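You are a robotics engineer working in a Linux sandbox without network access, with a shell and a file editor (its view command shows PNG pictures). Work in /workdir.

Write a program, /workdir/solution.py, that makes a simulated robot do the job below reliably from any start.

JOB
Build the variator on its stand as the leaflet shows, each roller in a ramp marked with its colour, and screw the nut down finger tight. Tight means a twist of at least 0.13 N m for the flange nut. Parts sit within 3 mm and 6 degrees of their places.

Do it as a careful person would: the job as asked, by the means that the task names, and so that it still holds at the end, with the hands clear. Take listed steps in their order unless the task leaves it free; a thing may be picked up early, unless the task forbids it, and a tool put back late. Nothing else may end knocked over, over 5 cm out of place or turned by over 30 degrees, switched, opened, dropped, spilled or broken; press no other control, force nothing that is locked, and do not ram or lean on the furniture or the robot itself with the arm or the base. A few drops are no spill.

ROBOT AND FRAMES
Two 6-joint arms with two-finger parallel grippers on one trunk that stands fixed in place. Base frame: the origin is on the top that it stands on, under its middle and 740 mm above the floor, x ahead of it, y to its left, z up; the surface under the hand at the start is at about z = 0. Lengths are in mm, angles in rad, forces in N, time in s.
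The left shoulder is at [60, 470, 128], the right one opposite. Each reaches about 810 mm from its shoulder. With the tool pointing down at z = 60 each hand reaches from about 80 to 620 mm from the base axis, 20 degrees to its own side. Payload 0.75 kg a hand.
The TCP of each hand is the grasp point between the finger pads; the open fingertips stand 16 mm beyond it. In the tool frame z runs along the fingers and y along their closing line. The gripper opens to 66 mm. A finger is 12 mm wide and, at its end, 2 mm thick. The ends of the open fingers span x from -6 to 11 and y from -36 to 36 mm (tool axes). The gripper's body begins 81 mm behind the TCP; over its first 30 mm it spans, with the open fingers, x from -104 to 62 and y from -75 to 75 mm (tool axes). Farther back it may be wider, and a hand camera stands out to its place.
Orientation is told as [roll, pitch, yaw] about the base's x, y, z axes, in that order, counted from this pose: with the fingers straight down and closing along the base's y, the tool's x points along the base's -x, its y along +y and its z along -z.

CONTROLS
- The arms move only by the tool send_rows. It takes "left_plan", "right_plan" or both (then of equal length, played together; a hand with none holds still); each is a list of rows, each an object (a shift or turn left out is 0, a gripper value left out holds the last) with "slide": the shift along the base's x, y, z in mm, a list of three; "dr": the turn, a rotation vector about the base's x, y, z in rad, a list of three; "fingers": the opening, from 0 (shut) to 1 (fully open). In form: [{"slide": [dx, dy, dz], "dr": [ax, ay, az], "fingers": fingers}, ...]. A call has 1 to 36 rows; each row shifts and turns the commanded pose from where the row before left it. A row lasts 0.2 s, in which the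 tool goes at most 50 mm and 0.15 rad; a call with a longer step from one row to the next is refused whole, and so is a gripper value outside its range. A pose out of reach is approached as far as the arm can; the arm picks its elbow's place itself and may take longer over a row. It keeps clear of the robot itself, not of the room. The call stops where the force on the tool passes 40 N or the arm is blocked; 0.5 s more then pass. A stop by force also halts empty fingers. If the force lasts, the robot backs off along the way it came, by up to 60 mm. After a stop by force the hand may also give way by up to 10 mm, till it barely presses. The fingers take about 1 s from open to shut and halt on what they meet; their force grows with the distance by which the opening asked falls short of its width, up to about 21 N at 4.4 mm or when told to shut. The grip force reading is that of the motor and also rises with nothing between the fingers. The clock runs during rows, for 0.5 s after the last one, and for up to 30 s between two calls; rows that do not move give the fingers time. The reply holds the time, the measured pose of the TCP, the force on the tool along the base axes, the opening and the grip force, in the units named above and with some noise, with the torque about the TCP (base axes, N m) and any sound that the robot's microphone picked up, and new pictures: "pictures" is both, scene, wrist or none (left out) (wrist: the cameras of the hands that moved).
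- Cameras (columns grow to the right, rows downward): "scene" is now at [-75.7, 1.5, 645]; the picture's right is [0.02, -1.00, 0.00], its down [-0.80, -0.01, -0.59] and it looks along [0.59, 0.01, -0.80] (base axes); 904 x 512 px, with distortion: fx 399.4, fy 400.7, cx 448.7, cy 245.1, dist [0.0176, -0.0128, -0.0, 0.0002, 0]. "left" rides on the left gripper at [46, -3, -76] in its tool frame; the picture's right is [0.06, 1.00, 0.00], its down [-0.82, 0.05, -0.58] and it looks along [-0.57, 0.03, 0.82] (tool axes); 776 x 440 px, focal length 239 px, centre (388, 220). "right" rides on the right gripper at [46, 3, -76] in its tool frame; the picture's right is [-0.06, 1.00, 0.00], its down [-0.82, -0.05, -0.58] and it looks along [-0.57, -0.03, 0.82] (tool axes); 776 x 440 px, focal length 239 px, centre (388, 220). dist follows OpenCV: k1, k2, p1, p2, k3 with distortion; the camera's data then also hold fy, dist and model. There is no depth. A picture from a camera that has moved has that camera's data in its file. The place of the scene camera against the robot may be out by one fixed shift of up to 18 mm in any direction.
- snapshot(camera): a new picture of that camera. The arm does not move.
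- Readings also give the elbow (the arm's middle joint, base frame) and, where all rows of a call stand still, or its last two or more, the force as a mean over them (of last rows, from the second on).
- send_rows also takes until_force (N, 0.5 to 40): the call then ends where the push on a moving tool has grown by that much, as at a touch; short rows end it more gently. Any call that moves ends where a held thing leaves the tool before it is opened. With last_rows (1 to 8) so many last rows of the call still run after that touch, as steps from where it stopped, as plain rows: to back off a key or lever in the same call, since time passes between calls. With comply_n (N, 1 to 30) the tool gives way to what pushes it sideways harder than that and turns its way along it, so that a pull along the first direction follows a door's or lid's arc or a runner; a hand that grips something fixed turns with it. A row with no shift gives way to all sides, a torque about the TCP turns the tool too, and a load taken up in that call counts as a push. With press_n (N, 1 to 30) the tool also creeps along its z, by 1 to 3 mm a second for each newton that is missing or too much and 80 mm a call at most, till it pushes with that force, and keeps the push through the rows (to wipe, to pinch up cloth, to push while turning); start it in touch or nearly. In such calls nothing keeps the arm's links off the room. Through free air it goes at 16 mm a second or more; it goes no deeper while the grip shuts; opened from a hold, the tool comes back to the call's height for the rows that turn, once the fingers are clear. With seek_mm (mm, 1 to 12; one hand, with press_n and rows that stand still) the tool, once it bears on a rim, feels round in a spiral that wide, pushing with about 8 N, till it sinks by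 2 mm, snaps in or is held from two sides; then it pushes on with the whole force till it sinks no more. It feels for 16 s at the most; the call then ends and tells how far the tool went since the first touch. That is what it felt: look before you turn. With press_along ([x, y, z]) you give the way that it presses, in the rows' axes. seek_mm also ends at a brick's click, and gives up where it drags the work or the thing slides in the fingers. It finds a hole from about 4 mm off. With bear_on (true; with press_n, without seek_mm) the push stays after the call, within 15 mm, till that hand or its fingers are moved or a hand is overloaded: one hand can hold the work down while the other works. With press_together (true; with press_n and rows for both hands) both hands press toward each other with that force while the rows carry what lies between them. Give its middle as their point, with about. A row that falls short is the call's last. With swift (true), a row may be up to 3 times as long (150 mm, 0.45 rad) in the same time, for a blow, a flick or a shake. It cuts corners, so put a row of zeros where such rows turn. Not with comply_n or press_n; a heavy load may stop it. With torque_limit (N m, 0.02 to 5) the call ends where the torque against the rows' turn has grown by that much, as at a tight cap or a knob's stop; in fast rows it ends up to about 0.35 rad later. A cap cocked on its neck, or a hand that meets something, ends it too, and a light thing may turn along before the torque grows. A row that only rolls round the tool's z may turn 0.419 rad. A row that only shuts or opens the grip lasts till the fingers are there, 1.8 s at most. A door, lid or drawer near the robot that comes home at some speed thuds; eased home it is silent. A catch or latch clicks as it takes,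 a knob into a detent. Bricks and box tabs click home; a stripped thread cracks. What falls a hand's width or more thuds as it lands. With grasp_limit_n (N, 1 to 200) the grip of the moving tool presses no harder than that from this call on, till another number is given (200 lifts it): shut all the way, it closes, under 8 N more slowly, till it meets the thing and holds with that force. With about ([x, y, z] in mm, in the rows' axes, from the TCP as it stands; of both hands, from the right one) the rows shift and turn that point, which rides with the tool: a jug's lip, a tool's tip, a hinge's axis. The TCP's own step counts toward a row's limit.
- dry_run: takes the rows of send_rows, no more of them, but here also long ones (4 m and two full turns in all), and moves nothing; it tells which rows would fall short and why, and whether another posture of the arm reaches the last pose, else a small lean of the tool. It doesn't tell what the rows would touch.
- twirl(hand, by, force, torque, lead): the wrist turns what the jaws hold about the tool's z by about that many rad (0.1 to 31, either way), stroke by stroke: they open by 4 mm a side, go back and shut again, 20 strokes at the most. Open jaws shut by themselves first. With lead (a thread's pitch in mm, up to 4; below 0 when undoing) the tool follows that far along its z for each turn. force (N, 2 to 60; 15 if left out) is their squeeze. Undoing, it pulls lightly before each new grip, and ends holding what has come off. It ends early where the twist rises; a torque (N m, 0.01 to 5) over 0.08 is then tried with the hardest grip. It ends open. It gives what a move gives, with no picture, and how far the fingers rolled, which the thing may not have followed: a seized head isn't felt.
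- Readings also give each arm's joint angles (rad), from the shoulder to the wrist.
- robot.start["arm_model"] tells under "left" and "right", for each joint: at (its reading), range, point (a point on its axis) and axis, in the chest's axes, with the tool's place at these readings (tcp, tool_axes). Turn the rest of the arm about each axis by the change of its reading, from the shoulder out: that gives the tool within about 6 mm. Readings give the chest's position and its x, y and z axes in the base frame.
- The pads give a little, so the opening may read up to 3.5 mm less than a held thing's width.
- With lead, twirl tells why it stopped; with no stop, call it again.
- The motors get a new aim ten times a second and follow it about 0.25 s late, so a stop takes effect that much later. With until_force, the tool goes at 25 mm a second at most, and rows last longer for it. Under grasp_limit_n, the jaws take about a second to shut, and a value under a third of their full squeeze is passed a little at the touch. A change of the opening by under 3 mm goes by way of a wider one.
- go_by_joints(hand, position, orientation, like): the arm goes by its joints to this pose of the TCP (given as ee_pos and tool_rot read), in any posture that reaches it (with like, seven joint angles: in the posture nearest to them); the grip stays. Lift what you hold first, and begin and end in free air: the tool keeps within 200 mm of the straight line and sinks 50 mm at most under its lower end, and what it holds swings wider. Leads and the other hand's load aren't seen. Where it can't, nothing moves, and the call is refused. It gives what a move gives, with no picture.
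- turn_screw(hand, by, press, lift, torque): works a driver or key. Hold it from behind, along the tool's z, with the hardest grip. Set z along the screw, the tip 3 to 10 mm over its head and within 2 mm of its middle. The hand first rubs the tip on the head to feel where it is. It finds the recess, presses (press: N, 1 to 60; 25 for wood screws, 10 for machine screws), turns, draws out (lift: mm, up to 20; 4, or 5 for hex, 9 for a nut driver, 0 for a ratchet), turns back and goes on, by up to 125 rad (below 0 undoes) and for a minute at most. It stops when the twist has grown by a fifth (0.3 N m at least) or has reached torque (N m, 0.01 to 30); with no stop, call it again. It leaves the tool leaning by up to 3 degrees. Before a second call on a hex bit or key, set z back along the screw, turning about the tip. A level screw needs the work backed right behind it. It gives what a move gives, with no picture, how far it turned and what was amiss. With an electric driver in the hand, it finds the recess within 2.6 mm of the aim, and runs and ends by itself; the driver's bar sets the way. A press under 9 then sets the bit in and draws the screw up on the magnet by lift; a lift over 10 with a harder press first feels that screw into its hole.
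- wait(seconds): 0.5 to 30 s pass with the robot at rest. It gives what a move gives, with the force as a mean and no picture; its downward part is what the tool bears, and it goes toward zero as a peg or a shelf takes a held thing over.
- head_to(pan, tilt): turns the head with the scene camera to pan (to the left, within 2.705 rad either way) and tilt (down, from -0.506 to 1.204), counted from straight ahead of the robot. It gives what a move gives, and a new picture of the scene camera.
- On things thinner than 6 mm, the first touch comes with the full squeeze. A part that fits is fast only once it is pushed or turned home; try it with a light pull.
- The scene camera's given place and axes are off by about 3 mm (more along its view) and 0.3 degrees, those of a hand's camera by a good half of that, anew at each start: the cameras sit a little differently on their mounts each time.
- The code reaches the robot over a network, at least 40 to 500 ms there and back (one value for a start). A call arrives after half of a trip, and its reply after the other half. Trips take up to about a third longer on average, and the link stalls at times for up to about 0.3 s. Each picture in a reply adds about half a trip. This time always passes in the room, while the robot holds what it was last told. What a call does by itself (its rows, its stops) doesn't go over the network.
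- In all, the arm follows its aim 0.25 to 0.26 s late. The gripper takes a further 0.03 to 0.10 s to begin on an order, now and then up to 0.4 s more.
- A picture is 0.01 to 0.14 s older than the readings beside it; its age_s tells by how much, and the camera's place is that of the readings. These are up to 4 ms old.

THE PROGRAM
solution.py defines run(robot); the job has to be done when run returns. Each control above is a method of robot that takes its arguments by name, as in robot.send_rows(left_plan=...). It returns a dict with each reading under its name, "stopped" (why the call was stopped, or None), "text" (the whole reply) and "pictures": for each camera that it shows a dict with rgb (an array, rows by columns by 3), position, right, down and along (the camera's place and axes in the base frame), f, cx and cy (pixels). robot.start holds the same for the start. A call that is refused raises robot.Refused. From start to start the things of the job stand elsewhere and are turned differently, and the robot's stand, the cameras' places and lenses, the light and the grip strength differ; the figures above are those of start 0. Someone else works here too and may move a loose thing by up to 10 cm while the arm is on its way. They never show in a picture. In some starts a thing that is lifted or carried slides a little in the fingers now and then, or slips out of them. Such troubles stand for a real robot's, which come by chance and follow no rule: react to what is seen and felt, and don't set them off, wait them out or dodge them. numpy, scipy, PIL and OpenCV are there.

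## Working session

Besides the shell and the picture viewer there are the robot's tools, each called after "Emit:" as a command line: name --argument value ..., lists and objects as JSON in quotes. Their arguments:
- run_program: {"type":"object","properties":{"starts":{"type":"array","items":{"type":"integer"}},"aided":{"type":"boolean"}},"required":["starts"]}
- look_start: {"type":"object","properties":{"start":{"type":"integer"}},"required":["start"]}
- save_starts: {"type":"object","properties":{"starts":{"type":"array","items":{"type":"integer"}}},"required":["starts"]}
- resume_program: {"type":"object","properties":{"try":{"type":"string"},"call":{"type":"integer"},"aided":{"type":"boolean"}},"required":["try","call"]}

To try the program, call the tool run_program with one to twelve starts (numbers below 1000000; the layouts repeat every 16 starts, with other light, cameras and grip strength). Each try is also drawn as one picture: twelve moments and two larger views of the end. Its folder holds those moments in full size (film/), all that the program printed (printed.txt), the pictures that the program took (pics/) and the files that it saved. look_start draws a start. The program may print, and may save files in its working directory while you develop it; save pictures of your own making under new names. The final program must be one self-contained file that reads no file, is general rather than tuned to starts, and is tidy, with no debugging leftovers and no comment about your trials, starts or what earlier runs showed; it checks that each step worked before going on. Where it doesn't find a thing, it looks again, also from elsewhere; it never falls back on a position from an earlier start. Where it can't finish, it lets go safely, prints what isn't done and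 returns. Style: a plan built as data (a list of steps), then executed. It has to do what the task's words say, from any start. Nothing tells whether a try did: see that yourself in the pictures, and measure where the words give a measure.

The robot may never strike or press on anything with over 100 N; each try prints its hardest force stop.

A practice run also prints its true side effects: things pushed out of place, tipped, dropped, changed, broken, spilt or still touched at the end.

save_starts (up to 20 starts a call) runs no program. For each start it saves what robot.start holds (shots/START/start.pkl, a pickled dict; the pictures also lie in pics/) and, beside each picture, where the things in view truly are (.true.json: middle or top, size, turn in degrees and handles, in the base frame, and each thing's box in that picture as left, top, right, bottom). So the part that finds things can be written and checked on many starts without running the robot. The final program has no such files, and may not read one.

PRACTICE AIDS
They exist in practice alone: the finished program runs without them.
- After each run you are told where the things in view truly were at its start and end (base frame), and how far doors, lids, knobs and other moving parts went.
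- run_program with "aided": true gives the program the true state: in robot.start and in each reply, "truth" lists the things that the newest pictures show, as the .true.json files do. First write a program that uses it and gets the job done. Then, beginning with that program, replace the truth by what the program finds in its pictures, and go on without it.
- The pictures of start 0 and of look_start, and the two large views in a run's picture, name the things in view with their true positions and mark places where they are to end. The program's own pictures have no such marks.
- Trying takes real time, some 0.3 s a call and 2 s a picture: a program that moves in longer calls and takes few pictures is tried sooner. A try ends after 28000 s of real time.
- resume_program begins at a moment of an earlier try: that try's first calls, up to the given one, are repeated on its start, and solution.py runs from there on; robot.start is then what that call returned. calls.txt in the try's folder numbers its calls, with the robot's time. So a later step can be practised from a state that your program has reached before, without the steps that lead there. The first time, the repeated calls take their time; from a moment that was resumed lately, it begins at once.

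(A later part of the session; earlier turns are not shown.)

```bash
cd /workdir; cat src/5_bench.py src/6_grips.py
```

```text
# ---------------------------------------------------------------- the bench, from the scene camera

# An upright cylinder that the hands keep away from.
Post = namedtuple("Post", "p radius top bore", defaults=[0])
MAST_RADIUS = 35.0
ROBOT_POSTS = [Post(np.zeros(3), 66, 40)] + [
    Post(np.array([60.0, y, 0]), radius, top) for y in (-470, 470) for radius, top in ((128, 30), (85, 170))]
RAIL_TOP = 13.5                                                # the rollers lie between low rails
SAME_SPOT = 22.0
CELL = 2.0                                                     # the side of a cell of the chart


def grid(xs, ys, step):
    """A level grid of points at the height of the board's top."""
    return np.stack(np.meshgrid(np.arange(*xs, step), np.arange(*ys, step), [BOARD[2]], indexing="ij"), -1)[:, :, 0]


def blurred(image, mm):
    return cv2.GaussianBlur(image.astype(np.float32), (0, 0), mm / CELL)


def warmth_of(view, area):
    red, _, blue = sample(view.rgb, view.project(area)).transpose(2, 0, 1)
    return (red - blue) / (red + blue + 20)


def stand_out(chart):
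    """How far each cell's colour departs from its surroundings; long straight edges don't count."""
    changes = []
    for size in ((41, 1, 1), (1, 41, 1)):
        plain = median_filter(chart, size=size)
        changes.append(np.linalg.norm(chart - plain, axis=2) / (plain.mean(2) + 10))
    return np.minimum(*changes)


class Bench:
    """Where the board, the stand and the leaflet are, and where the parts seem to lie."""

    def __init__(self, picture):
        view, area = View(picture), grid((50, 600), (-540, 400), CELL)
        size = tuple(int(2 * half / CELL) for half in BOARD[1::-1])
        wood = cv2.boxFilter(warmth_of(view, area), -1, size, borderType=cv2.BORDER_CONSTANT)
        middle = flat(area[np.unravel_index(wood.argmax(), wood.shape)])

        poses = [upright(middle + dz * Z, a * DEG) for a in range(-12, 13, 2) for dz in (-12, 0, 12)]
        top = best_fit(view, board, poses, 40, [30, 30, 30, 1e-3, 1e-3, 0.1])
        self.board = upright(flat(top.pose.p), top.pose.yaw)
        self.camera_error = top.pose.p[2] * Z
        view = self.view_of(picture)

        self.area = self.board.points(grid((-290, 260), (-480, 450), CELL))
        self.rails, self.spots, self.parts = [], {}, []
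        self.built = [(22, 23, 0), (10, SHAFT_TOP, 0)]           # the cylinders that rise from the stand
        self.stand = self.find_stand(view)
        if top.share < 0.4 or self.stand is None:
            raise Failed("the board with the stand is not in view")

        behind = self.board.points((BOARD[0] + 50) * X)
        poses = [upright(behind + y * Y, a * DEG) for a in range(-12, 13, 3) for y in (-100, 0, 100)]
        sheet = best_fit(view, leaflet, poses, 70, [30, 30, 1, 0.01, 0.05, 0.1])
        self.leaflet = sheet.pose if sheet.share > 0.3 else self.board @ upright((BOARD[0] + 15) * X)

    def view_of(self, picture):
        return View(picture, camera_of(picture).shifted(-self.camera_error))

    def find_stand(self, view):
        """The stand's pose, by its blue base, or None."""
        def shape(eye):
            part = stand_base(eye)
            for radius, top, _ in self.built:
                part = unhidden(part, eye, radius, BASE[2], top)
            return part

        warmth = blurred(warmth_of(view, self.area), 25) + (self.off_board(self.area) > 60)
        bluest = self.area[np.unravel_index(warmth.argmin(), warmth.shape)]
        poses = [upright(bluest, self.board.yaw + a * DEG) for a in range(-90, 90, 10)]
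        base = best_fit(view, shape, poses, 50, [20, 20, 0.1, 1e-3, 1e-3, 0.1])
        return upright(flat(base.pose.p) + BOARD[2] * Z, base.pose.yaw) if base.share > 0.4 else None

    @property
    def fixtures(self):
        return ROBOT_POSTS + self.rails + [Post(self.stand.p, r, BOARD[2] + top, bore) for r, top, bore in self.built]

    # -- heights

    def off_board(self, points):
        """How far these points lie beyond the board's edge; below 0 on it."""
        return np.max(abs(self.board.inverse().points(points)[..., :2]) - BOARD[:2], -1)

    def off_base(self, points):
        return np.max(abs(self.stand.inverse().points(points)[..., :2]) - BASE[:2], -1)

    def floor(self, points, margin=0.0):
        return BOARD[2] * (self.off_board(points) < margin) + BASE[2] * (self.off_base(points) < margin)

    def floors(self, spot, radius):
        """The heights on which a thing near this spot may lie."""
        return sorted({float(self.floor(spot, margin)) for margin in (-radius, 0, radius)})

    def ground(self, points, margin, but=None):
        """The height of what stands under these points, or within the margin of them, leaving out
        the part at the spot `but`."""
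        height = self.floor(points, margin)
        sheet = self.leaflet.inverse().points(points)
        slope = (sheet[..., 0] + margin + 5) * LEAFLET_RISE[2] / LEAFLET_RISE[0]
        height = np.maximum(height, np.minimum(slope, 275) * (abs(sheet[..., 1]) < 215 + margin))
        for post in self.fixtures + self.others(but):
            away = np.hypot(points[..., 0] - post.p[0], points[..., 1] - post.p[1])
            height = np.maximum(height, post.top * (away < post.radius + margin) * (away >= post.bore - margin))
        return height

    # -- the loose parts

    def others(self, spot):
        return [post for post in self.parts if spot is None or norm(flat(post.p - spot)) > SAME_SPOT]

    def forget(self, kind, spot):
        self.parts = self.others(spot)
        self.spots[kind.name] = [s for s in self.spots[kind.name] if norm(flat(s - spot)) > SAME_SPOT]

    def expect(self, kind, above):
        """Makes the spot under this point the first one at which the part is looked for."""
        self.spots[kind.name].insert(0, flat(above) + (self.floor(above) + kind.height / 2) * Z)

    def note(self, kind, pose):
        spot = middle_of(kind, pose)
        self.forget(kind, spot)
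        self.spots[kind.name].insert(0, spot)
        radius = kind.radius if stands(pose) else np.hypot(kind.radius, kind.height / 2)
        self.parts.append(Post(spot, radius, pose.points(cylinder(kind.radius, kind.height))[:, 2].max()))

    def peaks(self, score, least, apart, count):
        """The places where the score is highest."""
        score, found = score.copy(), []
        while len(found) < count and score.max() > least:
            found.append(self.area[np.unravel_index(score.argmax(), score.shape)])
            score[np.linalg.norm(self.area - found[-1], axis=2) < apart] = 0
        return found

    def survey(self, view, loose):
        """Lists for each kind of loose part the spots where one may lie, the likeliest first."""
        pixels = view.project(self.area)
        chart = sample(view.rgb, pixels)
        view.hide(self.leaflet.points([s * 215 * Y + t * LEAFLET_RISE for s in (-1, 1) for t in (-4, 300)]))
        for post in self.fixtures:
            if post.top > RAIL_TOP:
                view.hide(flat(post.p) + cylinder(post.radius + 2, post.top))
        self.spots, self.parts = {kind.name: [] for kind in loose}, []

        light = chart.sum(2) + 20
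        busy = np.hypot(*np.gradient(np.log(light))) * blurred(view.sees(pixels), 3) ** 8 * (abs(self.off_base(self.area)) > 8)
        brass = (2 * chart[..., 1] - chart[..., 0] - chart[..., 2]) / light
        for kind, score in ((PULLEY, blurred(busy, 22)), (PLATE, blurred(brass, 20) - blurred(brass, 60))):
            if kind in loose:
                fits = [search(view, kind, spot, 24, self.floors(spot, 50))
                        for spot in self.peaks(score * view.sees(pixels), 0, 60, 2)]
                self.rank(view, kind, fits, [fit.share for fit in fits])

        hue = view.hue(self.area)
        hue = blurred(hue - median_filter(hue, size=(1, 23)), 3.5) * view.sees(pixels) * (abs(self.off_base(self.area)) > 5)
        for kind, sign in zip(ROLLERS, (1, -1)):
            spots = [view.along_sight(spot, self.floor(spot) + kind.radius) for spot in self.peaks(sign * hue, 0.13, 16, 5)]
            self.spots[kind.name] = spots
            for spot in spots[:loose.count(kind)]:
                self.parts.append(Post(spot, 11, spot[2] + kind.radius))
                view.hide(spot + cylinder(13, 18) - 9 * Z)

        steel = [kind for kind in (SLEEVE, NUT) if kind in loose]
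        size = blurred(stand_out(chart) * view.sees(pixels), 6)
        spots = self.peaks(size, 0.08, 40, 4)
        fits = {kind.name: [search(view, kind, spot, 18, self.floors(spot, 25)) for spot in spots] for kind in steel}
        likeness = {name: np.array([fit.share for fit in found]) for name, found in fits.items()}
        for kind in steel:
            lead = len(steel) * likeness[kind.name] - sum(likeness.values())
            self.rank(view, kind, fits[kind.name], lead + (np.arange(len(spots)) < len(steel)) - 0.01 * np.arange(len(spots)))

    def spots_in(self, view, loose, kind):
        """Where this kind of part may lie by a view that shows only some of the bench."""
        glance = copy(self)
        glance.survey(view, loose)
        return glance.spots[kind.name]

    def rank(self, view, kind, fits, merits):
        poses = [fits[i].pose for i in np.argsort(merits)[::-1]]
        self.spots[kind.name] = [middle_of(kind, pose) for pose in poses]
        for pose in poses[:1]:
            self.note(kind, pose)
            view.hide(pose.points(cylinder(kind.radius, kind.height)))

    def places(self, kind, near, shoulder):
        """Free and level places for this part, in easy reach from the shoulder, the best first."""
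        places = self.board.points(grid((-240, 130), (-400, 400), 8)).reshape(-1, 3)
        reach = np.linalg.norm((places - shoulder)[:, :2], axis=1)
        handy = (reach > 260) & (reach < 535) & (np.linalg.norm(places[:, :2], axis=1) > MAST_RADIUS + 95)
        places, reach = places[handy], reach[handy]
        places[:, 2] = self.floor(places)
        radius = max(kind.radius, 0.6 * kind.height)
        room = np.zeros(len(places))
        for spare in (4, 12, 25, 40):
            around = np.concatenate([ring(r, 0, ANY, 20).points for r in np.linspace(0, radius + spare, 5)])
            level = np.all(self.ground(places[:, None] + around, 4, near) == places[:, 2:], axis=1)
            room[level] = spare
        cost = np.linalg.norm(places - near, axis=1) + 3 * np.maximum(reach - 480, 0) - 6 * room
        chosen = []
        for place in places[room > 0][np.argsort(cost[room > 0])]:
            if all(norm(place - other) > 30 for other in chosen):
                chosen.append(place)
        return chosen[:40]


# ---------------------------------------------------------------- choosing grips and ways

HAND_BODY = np.array([[x, y, z] for x in np.linspace(-104, 62, 9) for y in np.linspace(-75, 75, 9) for z in (-81, -115)]
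                     + [point for z in (-150, -200, -240) for point in ring(55, z, ANY, 12).points])
LEANS = np.array([0, 10, -10, 20, -20, 30, -30, 40, -40, 45, -45, 50]) * DEG
SPARE_OPENING = 18.0
CRUISING = 60.0                                                # over the tallest loose part


def hand_points(opening):
    """Points on the hand's skin, in the tool frame."""
    finger = np.array([[x, opening / 2 + y, FINGERTIP[2] - back] for back in (0, 10, 22, 36, 55, 75)
                       for x in np.linspace(-1.2 - 0.38 * back, 8.9 + 0.1 * back, 2 + back // 20)
                       for y in np.linspace(0, 2.5 + 0.45 * back, 2 + back // 30)])
    return np.concatenate([finger, finger * [1, -1, 1], HAND_BODY])


def near_mast(tool, points):
    return np.linalg.norm(tool.points(points)[:, :2], axis=1).min() < MAST_RADIUS


def backed(tool, by):
    return tool.shifted(-by * tool.axis)


def yaw_of(tool):
    return heading(tool.R[:, 1]) - np.pi / 2


def width_of(kind, part):
    return 2 * kind.radius if kind in ROLLERS and stands(part) else kind.width


def lies_as_fitted(kind, part):
    return not stands(part) if kind in ROLLERS else part.axis[2] > 0.6


def grip_pose(kind, part, closing, lean):
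    """The tool's pose for holding a part with the fingers closing along this direction."""
    up = part.axis * np.sign(part.axis[2]) if stands(part) else Z
    down = unit(closing * (closing @ up) - up)
    R = np.c_[np.cross(closing, down), closing, down] @ turn(-lean * Y)
    depth = kind.depth if lies_as_fitted(kind, part) else min(6.0, kind.grip - 2)
    beyond = (depth - 5 * abs(np.sin(lean))) / np.cos(lean)
    return Pose(part.points(kind.grip * Z) - R @ [kind.pad, 0, FINGERTIP[2] - beyond], R)


class Planner:
    """Chooses poses which the arms reach, and at which the hands touch nothing else."""

    def __init__(self, bench, builder):
        self.bench, self.builder = bench, builder

    def lack(self, tool, points, margin, but=None):
        """How much higher the tool would have to be for these points of it to be clear."""
        world = tool.points(points)
        room = 1 + 0.08 * np.clip(FINGERTIP[2] - points[:, 2], 0, 120)
        return np.max(self.bench.ground(world, margin, but) + room - world[:, 2])

    def allows(self, arm, tool, opening, margin, but):
        """Whether the hand can come in to this pose along its fingers."""
        way = [tool, backed(tool, 20), backed(tool, 40)]
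        if arm.stretch(way[-1]) > REACH:
            return False
        points = hand_points(opening)
        clear = all(self.lack(pose, points, margin, but) < 0 and not near_mast(pose, points) for pose in way)
        return clear and arm.reaches(way[0], way[-1])

    def viewpoint(self, arm, spot, distance, swivel=0.0, least_lean=0.0):
        """A pose from which the fingers point at the spot, or None."""
        points = hand_points(FULL_OPENING)
        for lean in least_lean + np.arange(0, 0.8, 0.15):
            tool = backed(Pose(spot, tool_turn(arm.bearing(spot) + swivel, lean)), distance)
            tool = tool.shifted(max(0, self.lack(tool, points, 12) + 10, CRUISING + 20 - tool.p[2]) * Z)
            if arm.reaches(tool) and not near_mast(tool, points):
                return tool
        return None

    def route(self, arm, goal):
        """Poses that lead to the goal at a height at which the hand and its load clear everything."""
        points = hand_points(arm.width if arm.hold else FULL_OPENING)
        if arm.hold:
            kind = arm.hold.kind
            load = [cylinder(radius, kind.height) for radius in np.arange(kind.radius, 0, -14)]
            points = np.concatenate([points, arm.hold.pose.points(np.concatenate(load))])
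        way = [arm.true_pose(q) for q in arm.track([goal], 12.0)]
        height = max(tool.p[2] + max(self.lack(tool, points, 10) + 7, CRUISING - tool.points(points)[:, 2].min())
                     for tool in way)
        detour = [tool.shifted(50 * unit(flat(tool.p))) for tool in way if near_mast(tool, points)]
        stops = [way[0]] * bool(way[0].p[2] < height - 2) + detour[len(detour) // 2:][:1] + [goal] * bool(goal.p[2] < height - 2)
        return [arm.within_reach(tool.at_height(height)) for tool in stops] + [goal]

    def grips(self, arm, kind, part, leans, margin):
        """The poses in which this arm can take the part, the handiest first."""
        if stands(part):
            closings = [part.R @ toward(a * DEG) for a in range(0, 360, 60 if kind is NUT else 30 if kind.radius > 20 else 15)]
        else:
            across = part.axis if kind in ROLLERS else unit(np.cross(Z, part.axis))
            closings = [across, -across]
        spot, rated = middle_of(kind, part), []
        for closing, lean, shallower in product(closings, leans, (0, 2, 4) if kind in ROLLERS else [0]):
            tool = backed(grip_pose(kind, part, closing, lean), shallower)
            swivel = abs(wrap(yaw_of(tool) - arm.bearing(spot)))
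            rated.append((2 * abs(lean) + np.pi - tool.tilt + 0.3 * swivel + shallower, tool))
        for _, tool in sorted(rated, key=lambda pair: pair[0]):
            if self.allows(arm, tool, width_of(kind, part) + SPARE_OPENING, margin, spot):
                yield tool

    def fitting_grip(self, kind, part, margins=(8, 1)):
        """A grip of the building hand with which the part can go on the stand, or None."""
        if not lies_as_fitted(kind, part):
            return None
        leans = [0.0] if kind is NUT or kind in ROLLERS else LEANS[abs(LEANS) < 0.4]
        return next((tool for margin in margins for tool in self.grips(self.builder, kind, part, leans, margin)), None)

    def landing(self, arm, kind, held, places, level):
        """A pose in which a part that is held like this can be set down, with its axis level or
        upright, so that the building hand can go on with it; or None."""
        axis = TOOL_DOWN @ held.axis
        R = swing(axis, unit(flat(axis)) if level else Z) @ TOOL_DOWN
        if R[2, 2] > -0.3:
            return None
        for place in places:
            for swivel in np.array([0, 30, -30, 60, -60, 90, -90, 120, -120, 150, -150]) * DEG:
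                turned_to = turn((arm.bearing(place) + swivel) * Z) @ R @ held.R
                part = Pose(place + level * (kind.radius * Z - kind.height / 2 * turned_to[:, 2]), turned_to)
                if not self.allows(arm, part @ held.inverse(), 2 * SPARE_OPENING + 12, 8, None):
                    continue
                if lies_as_fitted(kind, part):
                    if self.fitting_grip(kind, part, [10]):
                        return part
                    break
                if next(self.grips(self.builder, kind, part, LEANS[abs(LEANS) > 0.6], 10), None):
                    return part
        return None

    def transfer(self, arm, kind, part):
        """A way of bringing a part to where, and how, the building hand needs it: the part's pose
        as it is taken, the grip, and the pose in which it is set down."""
        spot = middle_of(kind, part)
        self.bench.forget(kind, spot)
        places = self.bench.places(kind, spot, self.builder.shoulder)
        ways = [part, end_for_end(kind, part)] if kind is SLEEVE and not stands(part) else [part]
        choices = [(not stands(part), LEANS)]
        if not lies_as_fitted(kind, part):
            choices.insert(0, (stands(part), LEANS[abs(LEANS) > 0.4]))
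        for margin in (8, 1):
            for level, leans in choices:
                for way in ways:
                    for tool in islice(self.grips(arm, kind, way, leans, margin), 12):
                        landing = self.landing(arm, kind, tool.inverse() @ way, places, level)
                        if landing:
                            return way, tool, landing
        raise Failed(f"no way was found to take the {kind.name} from {spot.round()}")
```

```bash
cd /workdir; cat src/7_cell.py
```

```text
# ---------------------------------------------------------------- handling the parts

HEAD_POSES = [(0.0, 0.95), (0.3, 1.0), (-0.3, 1.0)]
VANTAGES = np.array([[90, 0, 0], [-100, 0, 0], [80, -190, 0], [-80, -190, 0], [80, 200, 0], [-80, 200, 0]])
FOUND = 0.5                                                    # share of edges that shows a part

# The uppermost thing on the stand, from which the hands take their bearings: its shape and pose,
# and the height of its foot on the stand.
Landmark = namedtuple("Landmark", "shape pose seat")


class Cell:
    """The robot at its bench: it finds parts, takes them and carries them."""

    def __init__(self, robot):
        self.robot = robot
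        self.arms = self.left, self.right = Arm(self, "left"), Arm(self, "right")
        self.bench = self.planner = self.landmark = None
        self.loose = [SLEEVE, PULLEY, PLATE, NUT] + 3 * ROLLERS

    def call(self, control, **arguments):
        reply = getattr(self.robot, control)(**arguments)
        for arm in self.arms:
            arm.read(reply)
        return reply

    def travel(self, arm, goal, opening=None, look=False):
        arm.move(*self.planner.route(arm, goal), pace=22.0 if arm.hold else 35.0, opening=opening, look=look)

    def park(self, arm):
        home = Pose(flat(arm.shoulder) + [270, 0, 200], TOOL_DOWN)
        if norm(arm.pose.p - home.p) < 30:
            return
        if self.planner:
            self.travel(arm, home)
        else:
            arm.move(arm.within_reach(arm.pose.at_height(max(arm.pose.p[2], home.p[2]))), home)

    def survey(self, head=0):
        """Clears the scene camera's view and looks the bench over."""
        for arm in sorted(self.arms, key=lambda arm: abs(arm.pose.p[1] - arm.shoulder[1])):
            self.park(arm)
        pan, tilt = HEAD_POSES[head % len(HEAD_POSES)]
        picture = self.call("head_to", pan=pan, tilt=tilt)["pictures"]["scene"]
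        bench = self.bench or Bench(picture)
        view = bench.view_of(picture)
        stand = bench.find_stand(view)
        if stand and norm(stand.p - bench.stand.p) > 12:
            moved = upright(stand.p, bench.stand.yaw + wrap(stand.yaw - bench.stand.yaw, np.pi))
            self.landmark = self.landmark._replace(pose=moved @ bench.stand.inverse() @ self.landmark.pose)
            bench.stand = moved
        bench.survey(view, self.loose)
        if not self.bench:
            bench.rails = [Post(spot, 36, RAIL_TOP) for kind in ROLLERS for spot in bench.spots[kind.name][:3]]
            self.bench, self.planner = bench, Planner(bench, self.right)
            self.landmark = Landmark(bare_stand, bench.stand, 0.0)

    def call_up(self, arm):
        """Makes room for an arm, and has it measure its errors against the stand if it hasn't yet."""
        self.park(self.left if arm is self.right else self.right)
        if len(arm.sightings) >= 2:
            return
        shape, known, _ = self.landmark
        tips = []
        for swivel, lean, distance in ((-0.55, 0, 150), (0.45, 0.3, 130), (-1.35, 0.15, 125), (0, 0, 115)):
            tool = self.planner.viewpoint(arm, self.bench.stand.p, distance, swivel, lean)
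            if tool is None or len(arm.sightings) == 3:
                continue
            self.travel(arm, tool, FULL_OPENING, look=True)
            fit = fit_shape(View(arm.picture, arm.mount), fingertips(arm.width), upright(np.zeros(3)),
                            [2, 2, 2, 1e-4, 1e-4, 1e-4], (10, 7, 5, 3, 2, 2))
            if fit.share > max(tips, default=FOUND):
                arm.mount = arm.mount.shifted(-fit.pose.p)
                tips.append(fit.share)
            view, slack = arm.look(), [20, 20, 20, 0.1, 0.1, 0.1]
            poses = [Pose(known.p + dz * Z, turn(a * DEG * Z) @ known.R) for a in range(-9, 10, 3) for dz in (-10, 0, 10)]
            fit = best_fit(view, shape, poses, 25 if arm.sightings else 50, slack)
            fit = max(fit, fit_shape(view, shape, fit.pose, slack, (12, 8, 6, 4, 3, 2, 2)), key=lambda fit: fit.share)
            if fit.share > FOUND:
                arm.calibrate(known @ fit.pose.inverse() @ view.camera)
        if len(arm.sightings) < 2:
            raise Failed(f"the {arm.side} hand's camera did not make out the stand")

    # -- finding

    def look_at(self, spot, distance):
        """Points the nearer hand at a spot, and gives its arm; None if it cannot."""
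        left, right = (norm(flat(spot - arm.shoulder)) for arm in self.arms)
        arm = self.right if right < max(left, 590) else self.left
        self.call_up(arm)
        for swivel in (0, 0.7, -0.7, 1.4, -1.4):
            tool = self.planner.viewpoint(arm, spot, distance, swivel)
            if tool:
                self.travel(arm, tool, FULL_OPENING, look=True)
                return arm
        return None

    def inspect(self, kind, spot):
        """Looks closely at a spot; gives the arm that looked and the part's pose, or None."""
        arm = self.look_at(spot, 80)
        if arm is None:
            return None
        fit = search(arm.look(), kind, spot, 28, self.bench.floors(spot, kind.radius + 15))
        if fit.share < FOUND:
            return None
        self.bench.forget(kind, spot)
        self.bench.note(kind, fit.pose)
        return arm, fit.pose

    def likely_spots(self, kind):
        """Where the part was last seen, then where the scene camera sees one, then the hand cameras."""
        yield from self.bench.spots[kind.name][:1]
        for head in range(len(HEAD_POSES)):
            self.survey(head)
            yield from self.bench.spots[kind.name][:2 + head]
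        for offset in VANTAGES:
            arm = self.look_at(self.bench.stand.p + offset, 220)
            yield from self.bench.spots_in(arm.look(), self.loose, kind)[:2] if arm else []

    def find(self, kind):
        for spot in self.likely_spots(kind):
            found = self.inspect(kind, spot)
            if found:
                return found
        raise Failed(f"no {kind.name} was found")

    # -- taking and setting down

    def follow(self, arm, kind, part, shift):
        """The part's pose as the hand sees it now."""
        fit = fit_shape(arm.look(), kind.shape, part, slack_of(kind, part, shift), (2 * shift, 6, 4, 3, 2, 2))
        if fit.share < 0.8 * FOUND or norm(fit.pose.p - part.p) > 2.5 * shift:
            raise Failed(f"the {kind.name} is no longer where it was seen")
        return fit.pose

    def pick(self, arm, kind, part, tool):
        """Takes a part with this grip, looking again on the way in."""
        grip, width = part.inverse() @ tool, width_of(kind, part)
        tips = tool.points(FINGERTIP)
        clear = 8 + np.max((tips - part.points(cylinder(min(kind.radius, 16), kind.height))) @ tool.axis)
        self.travel(arm, backed(tool, clear + 15), width + SPARE_OPENING)
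        arm.move(backed(tool, clear), pace=12.0, look=True)
        part = self.follow(arm, kind, part, 5)
        arm.move(backed(part @ grip, clear - 4), part @ grip, pace=8.0)
        for _ in range(3):
            arm.settle(part @ grip, 0.7)
            part = self.follow(arm, kind, part, 3)
            if norm((part @ grip).p - arm.pose.p) < 1.3:
                break
        held = arm.pose.inverse() @ part
        arm.set_fingers(0)
        if abs(arm.width - width + 0.7) > 2.5:
            arm.set_fingers(width + SPARE_OPENING)
            raise Failed(f"the fingers did not close well on the {kind.name}")
        self.bench.forget(kind, middle_of(kind, part))
        arm.hold = Hold(kind, held.shifted(-held.points(kind.grip * Z)[1] * Y), arm.width)
        arm.move(arm.within_reach(arm.pose.shifted(22 * Z)), pace=10.0, look=True)
        self.check_hold(arm)

    def check_hold(self, arm):
        """Measures how the part lies in the fingers; it may have turned, slid or swung there."""
        kind, held, _ = arm.hold
        by_its_ends = abs(held.axis[1]) > 0.5
        view, slack = arm.look(upright(np.zeros(3))), [2, 0.7, 2, 0.02, 1e-4 if by_its_ends else 0.05, 0.02]
        fit = fit_shape(view, kind.shape, held, slack)
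        if fit.share < FOUND:
            pivot = Pose(held.points(kind.grip * Z), np.eye(3))
            poses = [(pivot @ Pose(dz * Z, turn(a * DEG * Y)) @ pivot.inverse()) @ held
                     for dz in (-3, 0, 3, 6, 10) for a in ([0] if by_its_ends else range(-24, 25, 8))]
            slid = best_fit(view, kind.shape, poses, 6, slack)
            fit = slid if slid.share > max(fit.share + 0.1, 0.8 * FOUND) else fit
        if kind.radius > 20:
            poses = [fit.pose @ upright(np.zeros(3), a * DEG) for a in np.arange(-15, 16, 1.5)]
            fit = max(fit, best_fit(view, kind.shape, poses, 1, slack), key=lambda fit: fit.share)
        if fit.share > 0.5 * FOUND:
            arm.hold = arm.hold._replace(pose=fit.pose)

    def let_go(self, arm, spare, rise):
        arm.relax()
        arm.set_fingers(arm.width + spare)
        arm.move(arm.within_reach(arm.pose.shifted(rise * Z)), pace=10.0, free=False)

    def set_down(self, arm, landing):
        kind = arm.hold.kind
        self.travel(arm, landing.shifted(14 * Z) @ arm.hold.pose.inverse(), look=True)
        self.check_hold(arm)
        tool = landing @ arm.hold.pose.inverse()
        arm.move(tool.shifted(6 * Z), pace=8.0)
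        for depth in (2, 6, 10):
            arm.move(tool.shifted(-depth * Z), pace=4.0, free=False)
            if arm.pose.p[2] > tool.p[2] - depth + 1.8:
                break
        self.let_go(arm, SPARE_OPENING, 25)
        self.bench.note(kind, landing)

    def put_aside(self, arm):
        """Sets down whatever the hand holds."""
        kind, held, _ = arm.hold
        places = self.bench.places(kind, arm.pose.p, self.right.shoulder)
        for level in (kind in ROLLERS, kind not in ROLLERS):
            landing = self.planner.landing(arm, kind, held, places, level)
            if landing:
                return self.set_down(arm, landing)
        raise Failed(f"no place was found for the {kind.name}")

    def fetch(self, kind):
        """Gets a part into the right hand, passing it over or setting it upright first if need be."""
        for arm in self.arms:
            if arm.hold:
                self.put_aside(arm)
        for _ in range(5):
            arm, part = self.find(kind)
            tool = self.planner.fitting_grip(kind, part) if arm is self.right else None
            if tool:
                return self.pick(arm, kind, part, tool)
            part, tool, landing = self.planner.transfer(arm, kind, part)
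            self.pick(arm, kind, part, tool)
            self.set_down(arm, landing)
        raise Failed(f"the {kind.name} could not be brought within reach")
```

```bash
cd /workdir; cat src/8_job.py; cat dev/dog.sh; cat dev/sv.py dev/pl.py dev/devlib.py
```

```text
# ---------------------------------------------------------------- building the variator

LEAFLET_SPIN = -88 * DEG                                       # the leaflet has a red ramp on the right
THIRD = 120 * DEG
RAMP_ENTRY, RAMP_REST, RAMP_HEIGHT = 29.5, 27.6, 16.4          # a roller's middle in the pulley's frame
PITCH = 1.25
STROKE = 2.6                                                   # the last joint swings this far each way
TIGHT = 0.13


class Builder(Cell):
    """The steps of the job. Each has a check that goes by what the right hand sees or feels."""

    def __init__(self, robot):
        super().__init__(robot)
        self.laid, self.astray, self.twist = [], False, 0.0

    def on_stand(self, height, spin=0.0):
        """A pose on the stand's axis, turned by the spin against the uppermost thing on it."""
        return self.landmark.pose @ upright((height - self.landmark.seat) * Z, spin)

    def take_bearings(self, view):
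        """Measures the uppermost thing on the stand anew; False if the view should show it and doesn't."""
        shape, pose, _ = self.landmark
        fit = fit_shape(view, shape, pose, [1.5, 1.5, 1, 0.004, 0.004, 0.05], (6, 6, 4, 3, 2, 2))
        if fit.count <= 40:
            return True
        if fit.share < 0.8 * FOUND:
            poses = [pose @ upright(np.zeros(3), a * DEG) for a in range(-12, 13, 3)]
            fit = best_fit(view, shape, poses, 12, [5, 5, 1, 0.004, 0.004, 0.05])
        if fit.share < 0.8 * FOUND:
            return False
        self.landmark = self.landmark._replace(pose=upright(fit.pose.p, fit.pose.yaw))
        return True

    def view_past_load(self, arm):
        view = arm.look()
        for radius, top, _ in arm.hold.kind.body:
            view.hide((arm.pose @ arm.hold.pose).points(cylinder(radius, top)))
        return view

    def view_stand(self, spot, lean=0.0):
        """Looks at a spot on the stand, turning the wrist no more than need be."""
        arm = self.right
        self.call_up(arm)
        swivel = np.clip(wrap(yaw_of(arm.pose) - arm.bearing(spot)), -1.6, 1.6) if lean == 0 else 0.0
        tool = self.planner.viewpoint(arm, spot, 55, swivel, lean)
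        if tool is None:
            raise Failed("the right hand cannot look at the stand")
        self.travel(arm, tool, FULL_OPENING, look=True)
        return arm.look()

    def handiest(self, seats):
        """Of these equal poses for the held part, the one that turns the wrist least."""
        arm = self.right
        return min(seats, key=lambda seat: abs(wrap(yaw_of(seat @ arm.hold.pose.inverse()) - arm.bearing(seat.p))))

    def find(self, kind):
        """A part that was last seen on its way to the stand is first looked for there."""
        astray, self.astray = self.astray, False
        if astray:
            view = self.view_stand(self.on_stand(PLATE.seat).p, 0.15)
            self.take_bearings(view)
            for seat in self.laid * (PLATE in self.loose):
                view.hide(seat.points(cylinder(9.5, 14)))
            if kind is NUT or kind in ROLLERS:
                decks = [PLATE.seat + 5] if kind is NUT else [PULLEY.seat + 8, PULLEY.seat + WALL_TOP]
                floors = [self.on_stand(deck).p[2] for deck in decks]
                fit = search(view, kind, self.on_stand(decks[0] + kind.height / 2).p, 48, floors)
            else:
                poses = [self.on_stand(kind.seat + up, a * DEG)
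                         for up in np.arange(0, kind.entries[0], 4) for a in kind.rests[0].spins]
                fit = best_fit(view, kind.shape, poses, 5, slack_of(kind, poses[0], 3))
            if fit.share > FOUND:
                return self.right, fit.pose
        return super().find(kind)

    def put_aside(self, arm):
        super().put_aside(arm)
        self.astray = False

    # -- fitting a part

    def gap(self, seat):
        """How far the held part is above this pose."""
        return float(((self.right.pose @ self.right.hold.pose).p - seat.p)[2])

    def steer(self, part, **manner):
        self.right.move(part @ self.right.hold.pose.inverse(), **manner)

    def feel_in(self, seat, gap):
        """Circles with a light push until the part, which has met an edge, sinks."""
        arm = self.right
        spin = 2.5 * DEG if arm.hold.kind is PLATE else 0.0
        for radius in (0.8, 1.6, 2.6):
            for a in np.arange(7) * 60 * DEG:
                R = turn(spin * np.cos(3 * a) * radius * Z) @ seat.R
                self.steer(Pose(seat.p + radius * toward(a) + (gap - 5) * Z, R), pace=1.5, free=False)
                if self.gap(seat) < gap - 2.5:
                    return
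        raise Failed(f"the {arm.hold.kind.name} does not go in")

    def lower(self, seat, end):
        """Lowers the held part stage by stage to this height over its seat; below 0 it is pressed on."""
        enough = max(end, 0) + 2.8
        for _ in range(20):
            gap = self.gap(seat)
            aim = gap - 8 if gap > enough + 6 else end
            self.steer(seat.shifted(aim * Z), pace=4.0, free=False)
            if self.gap(seat) > max(aim + 4, enough):
                self.check_hold(self.right)
            if self.gap(seat) > max(aim + 4, enough):
                self.feel_in(seat, self.gap(seat))
            elif aim == end:
                return
        raise Failed(f"the {self.right.hold.kind.name} does not reach its seat")

    def line_up(self, seat_of, entry):
        """Brings the held part in line with its seat, just above an edge that it has to pass."""
        arm = self.right
        self.check_hold(arm)
        self.take_bearings(self.view_past_load(arm))
        above = seat_of().shifted((entry + 3) * Z)
        self.steer(above, pace=6.0)
        arm.settle(above @ arm.hold.pose.inverse())

    def fit_in(self, seat_of, push=3.0):
        """Brings the held part to its seat; where it does not go in, it is drawn back and lined up anew."""
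        arm, self.astray = self.right, True
        first, *later = arm.hold.kind.entries
        for attempt in range(3):
            self.travel(arm, seat_of().shifted((first + 12) * Z) @ arm.hold.pose.inverse(), look=True)
            if attempt == 0 and not self.take_bearings(self.view_past_load(arm)):
                self.survey()
                continue
            try:
                self.line_up(seat_of, first)
                for entry in later:
                    self.lower(seat_of(), entry + 4)
                    self.line_up(seat_of, entry)
                return self.lower(seat_of(), -push)
            except Failed:
                if not arm.hold:
                    raise
                self.steer(seat_of().shifted((first + 12) * Z), pace=5.0, free=False)
        raise Failed(f"the {arm.hold.kind.name} does not go in")

    def mount(self, kind):
        """Slides the sleeve, the pulley or the ramp plate down the shaft."""
        self.fetch(kind)
        spins = np.arange(0, 2 * np.pi, 10 * DEG if kind is SLEEVE else THIRD)
        if kind is PULLEY:
            spins += LEAFLET_SPIN - self.landmark.pose.yaw
        spin = self.handiest([self.on_stand(kind.seat, a) for a in spins]).yaw - self.landmark.pose.yaw
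        self.fit_in(lambda: self.on_stand(kind.seat, spin))
        self.let_go(self.right, 13, 25)

    def tick_off(self, kind):
        self.loose.remove(kind)
        self.astray = False

    def is_mounted(self, kind):
        view = self.view_stand(self.on_stand(PLATE.seat).p, 0.3)
        spins = [0] if kind is SLEEVE else range(0, 120, 6)
        seats = [self.on_stand(kind.seat, a * DEG) for a in spins]
        fit = best_fit(view, kind.shape, seats, 2, [1, 1, 3, 0.02, 0.02, 0.1])
        if fit.share < FOUND or abs(fit.pose.p[2] - seats[0].p[2]) > 2.5:
            return False
        spin = wrap(fit.pose.yaw - self.landmark.pose.yaw, THIRD)
        if kind is PLATE and abs(spin) > 4 * DEG:
            return False
        if kind is SLEEVE:
            self.landmark = self.landmark._replace(shape=sleeved_stand)
        else:
            self.landmark = Landmark(pulley if kind is PULLEY else covered_pulley, self.on_stand(kind.seat, spin), kind.seat)
        self.take_bearings(view)
        self.tick_off(kind)
        self.bench.built += [(radius, kind.seat + top, bore) for radius, top, bore in kind.body]
        return True

    # -- the rollers

    def in_ramp(self, ramp, radius):
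        """Where a roller's middle is in this ramp, with x pointing outward; ramps count from a red one."""
        return self.on_stand(PULLEY.seat + RAMP_HEIGHT, ramp * 60 * DEG) @ upright(radius * X)

    def lay_roller(self, kind, ramp):
        self.fetch(kind)
        arm = self.right
        about_face = abs(wrap(self.in_ramp(ramp, 0).yaw - arm.bearing(self.bench.stand.p))) > np.pi / 2

        def seat_of():
            """Between the ramp's walls, as deep as it goes with the fingertips above them."""
            middle = self.in_ramp(ramp, RAMP_ENTRY)
            tips = RAMP_HEIGHT + middle_of(kind, arm.hold.pose)[2] - FINGERTIP[2]
            R = tool_turn(middle.yaw + about_face * np.pi) @ arm.hold.pose.R
            return Pose(middle.p + max(WALL_TOP + 1.8 - tips, 0) * Z - kind.height / 2 * R[:, 2], R)

        self.fit_in(seat_of, push=0.0)
        self.let_go(arm, 9, 25)

    def is_laid(self, kind, ramp):
        view = self.view_stand(self.in_ramp(ramp, RAMP_REST).p)
        self.take_bearings(view)
        middle = self.in_ramp(ramp, RAMP_REST)
        seat = middle @ Pose(-kind.height / 2 * Y, turn(-np.pi / 2 * X))
        fit = best_fit(view, kind.shape, [seat], 4, [3, 3, 1, 0.03, 0.03, 0.1])
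        off = middle.inverse().points(middle_of(kind, fit.pose))
        if fit.share < 0.7 * FOUND or np.any(abs(off) > [6, 2.8, 2.5]):
            return False
        self.tick_off(kind)
        self.laid.append(fit.pose)
        return True

    # -- the nut

    def see_nut(self, view):
        """The nut on the shaft, or None."""
        poses = [self.on_stand(height, a * DEG) for height in np.arange(NUT.seat, SHAFT_TOP, 2.0) for a in range(0, 60, 10)]
        fit = best_fit(view, nut, poses, 1, [0.5, 0.5, 3, 0.01, 0.01, 0.2])
        return fit.pose if fit.share > 0.7 * FOUND else None

    def start_nut(self):
        """Sets the nut on the shaft's end and gives it its first turns."""
        self.fetch(NUT)
        arm, rest = self.right, SHAFT_TOP - NUT.entries[0]
        spin = self.handiest([self.on_stand(rest, a * DEG) for a in range(0, 360, 10)]).yaw - self.landmark.pose.yaw
        self.fit_in(lambda: self.on_stand(rest, spin))
        arm.move(arm.pose.shifted(-5 * Z), pace=3.0, free=False)
        arm.roll(STROKE + 0.2 - arm.order[5], 0.12, torque_limit=0.25)
        arm.relax()
        arm.set_fingers(30)

    def nut_is_on(self):
        pose = self.see_nut(self.view_stand(self.on_stand(NUT.seat).p))
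        if pose:
            self.tick_off(NUT)
        return pose is not None

    def grip_nut(self):
        """Takes the nut by two flats, with the wrist wound back; gives its height over its seat."""
        arm = self.right
        if norm(flat(arm.pose.p - self.landmark.pose.p)) > 4 or arm.pose.tilt < np.pi - 0.1 or arm.pose.p[2] > 110:
            above = Pose(self.on_stand(SHAFT_TOP + 32).p, tool_turn(arm.bearing(self.bench.stand.p) + 1.5))
            self.travel(arm, above, 32)
        arm.roll(-STROKE - arm.order[5], 0.41, look=True)
        view = arm.look()
        self.take_bearings(view)
        pose = self.see_nut(view)
        if pose is None:
            raise Failed("the nut is not seen on the shaft")
        yaw = yaw_of(arm.pose)
        yaw += wrap(pose.yaw + np.pi / 2 - yaw + 0.2, 60 * DEG) - 0.2
        for over_flange in (2.2, 4.2):
            tool = Pose(pose.p + (NUT.body[0][1] + over_flange + FINGERTIP[2]) * Z, tool_turn(yaw))
            arm.move(tool, pace=6.0)
            arm.settle(tool, 0.9)
            arm.set_fingers(0)
            if abs(arm.width - NUT.width + 0.7) < 2:
                return pose.p[2] - self.on_stand(NUT.seat).p[2]
            arm.set_fingers(30)
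        raise Failed("the fingers did not close well on the nut")

    def tighten_nut(self):
        """Screws the nut down, stroke by stroke, until the twist has grown well past the least."""
        arm, idle = self.right, []
        for _ in range(16):
            height = self.grip_nut()
            end = STROKE + 0.15
            if height > 5:
                arm.move(arm.pose.shifted(-3 * Z), pace=3.0, free=False)
            while arm.order[5] < end - 0.01:
                stopped = arm.roll(min(end - arm.order[5], 2.0), 0.14 if height > 2.5 else 0.07, torque_limit=0.2)
                if stopped or arm.twist > np.median(idle or [0.05]) + 0.15:
                    break
                idle.append(arm.twist)
            else:
                arm.relax()
                arm.set_fingers(30)
                continue
            for _ in range(8):
                self.twist = arm.twist - np.median(idle or [0.05])
                if self.twist > 2.2 * TIGHT or arm.order[5] > arm.limits[5, 1] - 0.08:
                    break
                arm.roll(0.03, 0.015)
            arm.relax()
            arm.set_fingers(30)
            if self.twist > 1.7 * TIGHT:
                return arm.move(arm.pose.shifted(25 * Z), pace=10.0, free=False)
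        raise Failed("the nut does not come tight")

    def nut_is_tight(self):
        view = self.view_stand(self.on_stand(NUT.seat).p, 0.45)
        self.take_bearings(view)
        pose = self.see_nut(view)
        return pose is not None and pose.p[2] < self.on_stand(NUT.seat + 1.8).p[2] and self.twist > TIGHT

    # -- beginning and end

    def get_ready(self):
        self.survey()
        self.call_up(self.right)

    def is_ready(self):
        return len(self.right.sightings) >= 2

    def clear_hands(self):
        for arm in self.arms:
            if arm.hold:
                self.put_aside(arm)
            self.park(arm)

    def hands_are_clear(self):
        return all(not arm.hold and arm.pose.p[2] > 150 for arm in self.arms)


# ---------------------------------------------------------------- the plan

Step = namedtuple("Step", "title action check arguments")

PLAN = [
    Step("find the stand and the parts", Builder.get_ready, Builder.is_ready, ()),
    Step("slide the sleeve onto the shaft", Builder.mount, Builder.is_mounted, (SLEEVE,)),
    Step("slide the pulley onto the sleeve", Builder.mount, Builder.is_mounted, (PULLEY,)),
    *(Step(f"lay {kind.name} {n + 1} in a ramp of its colour", Builder.lay_roller, Builder.is_laid, (kind, 2 * n + first))
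      for first, kind in enumerate(ROLLERS) for n in range(3)),
    Step("set the ramp plate on, its slides over the ribs", Builder.mount, Builder.is_mounted, (PLATE,)),
    Step("start the flange nut on the thread", Builder.start_nut, Builder.nut_is_on, ()),
    Step("screw the flange nut down finger tight", Builder.tighten_nut, Builder.nut_is_tight, ()),
    Step("take the hands clear", Builder.clear_hands, Builder.hands_are_clear, ()),
]
TRIES = 5


def carry_out(builder, step):
    """Tries a step until its check passes, and tells whether it did."""
    for _ in range(TRIES):
        try:
            step.action(builder, *step.arguments)
        except (Failed, builder.robot.Refused) as trouble:
            print(f"{step.title}: {trouble}")
        try:
            if not any(arm.hold for arm in builder.arms) and step.check(builder, *step.arguments):
                return True
        except (Failed, builder.robot.Refused) as trouble:
            print(f"checking '{step.title}': {trouble}")
    return False


def run(robot):
    builder = Builder(robot)
    for number, step in enumerate(PLAN):
        if not carry_out(builder, step):
            carry_out(builder, PLAN[-1])
            print("Not done: " + "; ".join(step.title for step in PLAN[number:-1] or [step]))
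            return
    print(f"The variator is built; the nut took {builder.twist:.2f} N m.")
#!/bin/sh
# stops one of my own solution processes if it has burnt over 500 s of CPU (an endless loop)
while true; do
  for p in $(pgrep -u agent -f python); do
    esac
  done
  echo "$(date +%T) $(free -m | awk 'NR==2{print $3}') $(pgrep -u agent -f python | wc -l)" >> /workdir/v/mem2.txt
  sleep 30
done
import sys,time; sys.path.insert(0,'dev')
from devlib import *
NAME={'sleeve':'steel sleeve','pulley':'variator pulley','ramp plate':'ramp plate','flange nut':'flange nut'}
def truth_of(s):
    T={}
    for k in range(s%16,64,16):
        for f in glob.glob(f'shots/{k}/pics/*.true.json'):
            j=json.load(open(f)); j=j if isinstance(j,list) else j.get('things',j.get('truth'))
            for t in j: T.setdefault(t['name'],t)
    T.setdefault('variator stand',dict(centre=[295,-110 if s%16==15 else -60,49]))
    return T
def arm_mask(st):
    """hide unparked arms: pixels inside thick hulls around the links"""
    pts=[]
    for side in('left','right'):
        a=Arm(FakeCell(st),side); P=a.pose; el=np.array(st[side+'_elbow']); w=P.p-200*P.axis
        cube=np.array([[x,y,z] for x in(-1,1) for y in(-1,1) for z in(-1,1)])
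        pts+=[np.r_[a.shoulder+55*cube,el+55*cube],np.r_[w+50*cube,el+50*cube],P.points([[x,y,z] for x in(-110,70) for y in(-90,90) for z in(-200,-60)]),P.points([[x,y,z] for x in(-30,30) for y in(-75,75) for z in(-60,35)])]
    return pts
def survey(s,loose):
    st=pickle.load(open(f'shots/{s}/start.pkl','rb')); b=Bench(st['pictures']['scene']); M=arm_mask(st)
    init=View.__init__
    def masked(self,*a):
        init(self,*a)
        for m in M: self.hide(m)
    View.__init__=masked
    try: b.survey(st['pictures']['scene'],loose); v=View(st['pictures']['scene'],b.camera)
    finally: View.__init__=init
    return st,b,v
if __name__=='__main__':
  for s in [int(a) for a in sys.argv[1:]]:
    T=truth_of(s); t0=time.time(); st,b,v=survey(s,[SLEEVE,PULLEY,PLATE,NUT])
    off=flat(b.stand.p-T['variator stand']['centre'])
    o=f"{s:2d} t{time.time()-t0:.0f} off{off[:2].round()} lf{(b.leaflet.p-off)[0]:.0f} R{len(b.spots['red roller'])}G{len(b.spots['green roller'])}"
    hid=lambda n:'' if v.sees(v.project(np.array([T[NAME[n]]['centre']])+off))[0] else 'h'
    for k in('pulley','ramp plate'): o+=' %s %.0f%s'%(k[-5:],norm(flat(b.spots[k][0]-off-T[NAME[k]]['centre'])),hid(k))
    o+=' |'
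    for p in b.small:
        i=np.unravel_index(np.linalg.norm(b.area-p,axis=2).argmin(),b.size.shape); o+=' %.2f'%b.size[i]
        for k in('sleeve','flange nut'):
            c=np.array(T[NAME[k]]['centre'])+off; d=norm(flat(v.along_sight(p,c[2])-c))
            if d<35: o+='%s%.0f'%(k[0].upper(),d)
    print(o,hid('sleeve') and 'S-hid',hid('flange nut') and 'F-hid')
# offline test of survey + planner from true poses
import sys; sys.path.insert(0,'dev')
from sv import *
exec(open('dev/hooks.py').read().split('def show')[1].split('def traced')[0].join(['def show','']))
np.set_printoptions(precision=0)
for s in [int(a) for a in sys.argv[1:]]:
    T=truth_of(s); st=pickle.load(open(f'shots/{s}/start.pkl','rb')); c=Cell(FakeCell(st)); b=Bench(st['pictures']['scene'])
    off=flat(b.stand.p-T['variator stand']['centre']); P={}
    for a in c.arms: a.errors[6:9]=off
    b.spots={k.name:[] for k in c.loose}
    for K in(SLEEVE,PULLEY,PLATE,NUT):
        t=T[NAME[K.name]]; R=turn(t['yaw']*DEG*Z)
        if t['tilt']>60: R=turn(np.pi/2*Y)
        elif t['tilt']>20: R=turn(t['tilt']*DEG*Y)@R
        P[K.name]=Pose(t['centre']+off-R[:,2]*K.height/2,R); b.note(K,P[K.name])
    for x in(246,301):
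        for y in(-195,-257,-319):
            p=np.array([x,y-50*(s%16==15),19.])+off; b.parts.append(Post(p,11,28)); b.fixtures.append(Post(p,36,13.5))
    pl=Planner(b,c.right)
    for K in(SLEEVE,PULLEY,PLATE,NUT):
        part=P[K.name]; o=f'{s} {K.name[-6:]}'; t0=time.time()
        for _ in range(4):
            spot=middle_of(K,part); l,r=(norm(flat(spot-a.shoulder)) for a in c.arms); arm=c.right if r<max(l,590) else c.left
            if pl.viewpoint(arm,spot,80) is None: o+=' NOVIEW'
            g=pl.fitting_grip(K,part) if arm is c.right else None
            if g: o+=' direct'+show(g); b.forget(K,spot); break
            try: way,g,part=pl.transfer(arm,K,part)
            except Failed as e: o+=' FAIL'; break
            o+=f' {arm.side[0]}:'+show(g)+'->'+show(part@way.inverse()@g); b.note(K,part)
        if '->' in o or 'FAIL' in o or 'NOV' in o or '<t0' not in o: print(o,'%.1fs'%(time.time()-t0))
        b.fixtures.append(Post(b.stand.p,K.radius,10+K.seat+K.height))
import sys,glob,pickle,os,json
ns={}
SRC=sorted(glob.glob('/workdir/src/*.py'))
for f in SRC: exec(compile(open(f).read(),f,'exec'),globals())
np.set_printoptions(precision=2,suppress=True,linewidth=200)
def overlay(view,items,k=3,box=None,size=None,text=None,mask=True):
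    im=np.clip(view.rgb,0,255)
    if mask: im=im*(0.6+0.4*view.clear[...,None])+(1-view.clear[...,None])*[0,0,40]
    im=np.clip(im,0,255).astype(np.uint8)
    px=[outline(view,s,p)[1] for s,p in items]
    if box is None:
        a=np.vstack(px); a=a[(a[:,0]>0)&(a[:,0]<im.shape[1])&(a[:,1]>0)&(a[:,1]<im.shape[0])]
        if len(a)==0: a=np.array([[0,0],[im.shape[1],im.shape[0]]])
        c=(a.min(0)+a.max(0))/2; h=max((a.max(0)-a.min(0)).max()/2+12,30); box=(int(c[0]-h),int(c[1]-h),int(c[0]+h),int(c[1]+h))
    x0,y0,x1,y1=box
    if size: k=size/(x1-x0)
    M=np.array([[k,0,(0.5-x0)*k-.5],[0,k,(0.5-y0)*k-.5]])
    im=cv2.warpAffine(im,M,(int((x1-x0)*k),int((y1-y0)*k)),flags=cv2.INTER_CUBIC)
    for n,p in enumerate(px):
        for u in p@M[:,:2].T+M[:,2]:
            if np.all(abs(u)<1e4): cv2.circle(im,(int(u[0]*16),int(u[1]*16)),20,[(255,0,255),(0,255,255),(255,255,0),(0,0,255)][n%4],-1,cv2.LINE_AA,4)
    if text: cv2.putText(im,text,(4,16),0,0.5,(0,0,0),3); cv2.putText(im,text,(4,16),0,0.5,(255,255,255),1)
    return im
def save(ims,cols,name='/workdir/v/a.png'):
    h=max(i.shape[0] for i in ims); w=max(i.shape[1] for i in ims)
    W=np.zeros((h*((len(ims)+cols-1)//cols),w*cols,3),np.uint8)
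    for n,i in enumerate(ims): W[(n//cols)*h:(n//cols)*h+i.shape[0],(n%cols)*w:(n%cols)*w+i.shape[1]]=i
    cv2.imwrite(name,W[...,::-1])
def read_pose(r,h): return Pose(np.array(r[h+'_ee_pos']),Rotation.from_euler('xyz',r[h+'_tool_rot']).as_matrix()@TOOL_DOWN)
def bundle(mk,par,free,views,poses,slack,iters=(3,2,2,2),verbose=True):
    """mk(par)->shape; joint fit of dims and poses (poses have priors)"""
    par=dict(par); prior=list(poses); poses=list(poses); st=1/np.array(slack,float)
    for reach in iters:
        H=np.zeros((len(free),)*2); g=np.zeros(len(free)); sh=[]
        for i,v in enumerate(views):
            f=fit_shape(v,mk(par),poses[i],slack,(reach+1,reach,reach),prior[i]); poses[i]=pose=f.pose; sh.append(f.share)
            part,px,nm=outline(v,mk(par),pose); seen=v.sees(px)
            s,stg=find_edges(v,px,nm,part.tone,reach)
            w=seen*np.clip((stg-3)/12,0,1)/(1+(s/(0.35*reach))**2)**2
            pts=pose.points(part.points)
            A=np.stack([np.sum((v.project(pts+.01*a)-px)*nm,1)/.01 for a in(X,Y,Z)],1); A=np.c_[A,np.cross(pts-pose.p,A)]
            B=[]
            for k in free:
                for e in(1e-4,-1e-4,1e-6):
                    p2=outline(v,mk({**par,k:par[k]+e}),pose)[1]
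                    if p2.shape==px.shape: break
                B.append(np.sum((p2-px)*nm,1)/e)
            B=np.array(B).T
            AA=A.T@(A*w[:,None])+np.diag(st**2); AB=A.T@(B*w[:,None])
            ga=A.T@(w*s)+st**2*np.r_[prior[i].p-pose.p,turn_vector(prior[i].R@pose.R.T)]
            H+=B.T@(B*w[:,None])-AB.T@np.linalg.solve(AA,AB); g+=B.T@(w*s)-AB.T@np.linalg.solve(AA,ga)
        d=np.linalg.solve(H+np.eye(len(free))*.3,g)
        for k,x in zip(free,d): par[k]+=x
    if verbose: print({k:round(float(par[k]),2) for k in free},'share',np.round(np.percentile(sh,[0,50]),2))
    poses=[fit_shape(v,mk(par),p,slack,(3,2,2),q).pose for v,p,q in zip(views,poses,prior)]
    return par,poses
def unpack(r):
    r=dict(r); r['pictures']={k:{**p,'rgb':cv2.imdecode(p['rgb'],1)} for k,p in r['pictures'].items()}; return r
def load(run):
    st,log=pickle.load(open(run+'/rec.pkl','rb')); return unpack(st),log
class FakeCell:
    def __init__(s,st): s.robot=s; s.start=st
```

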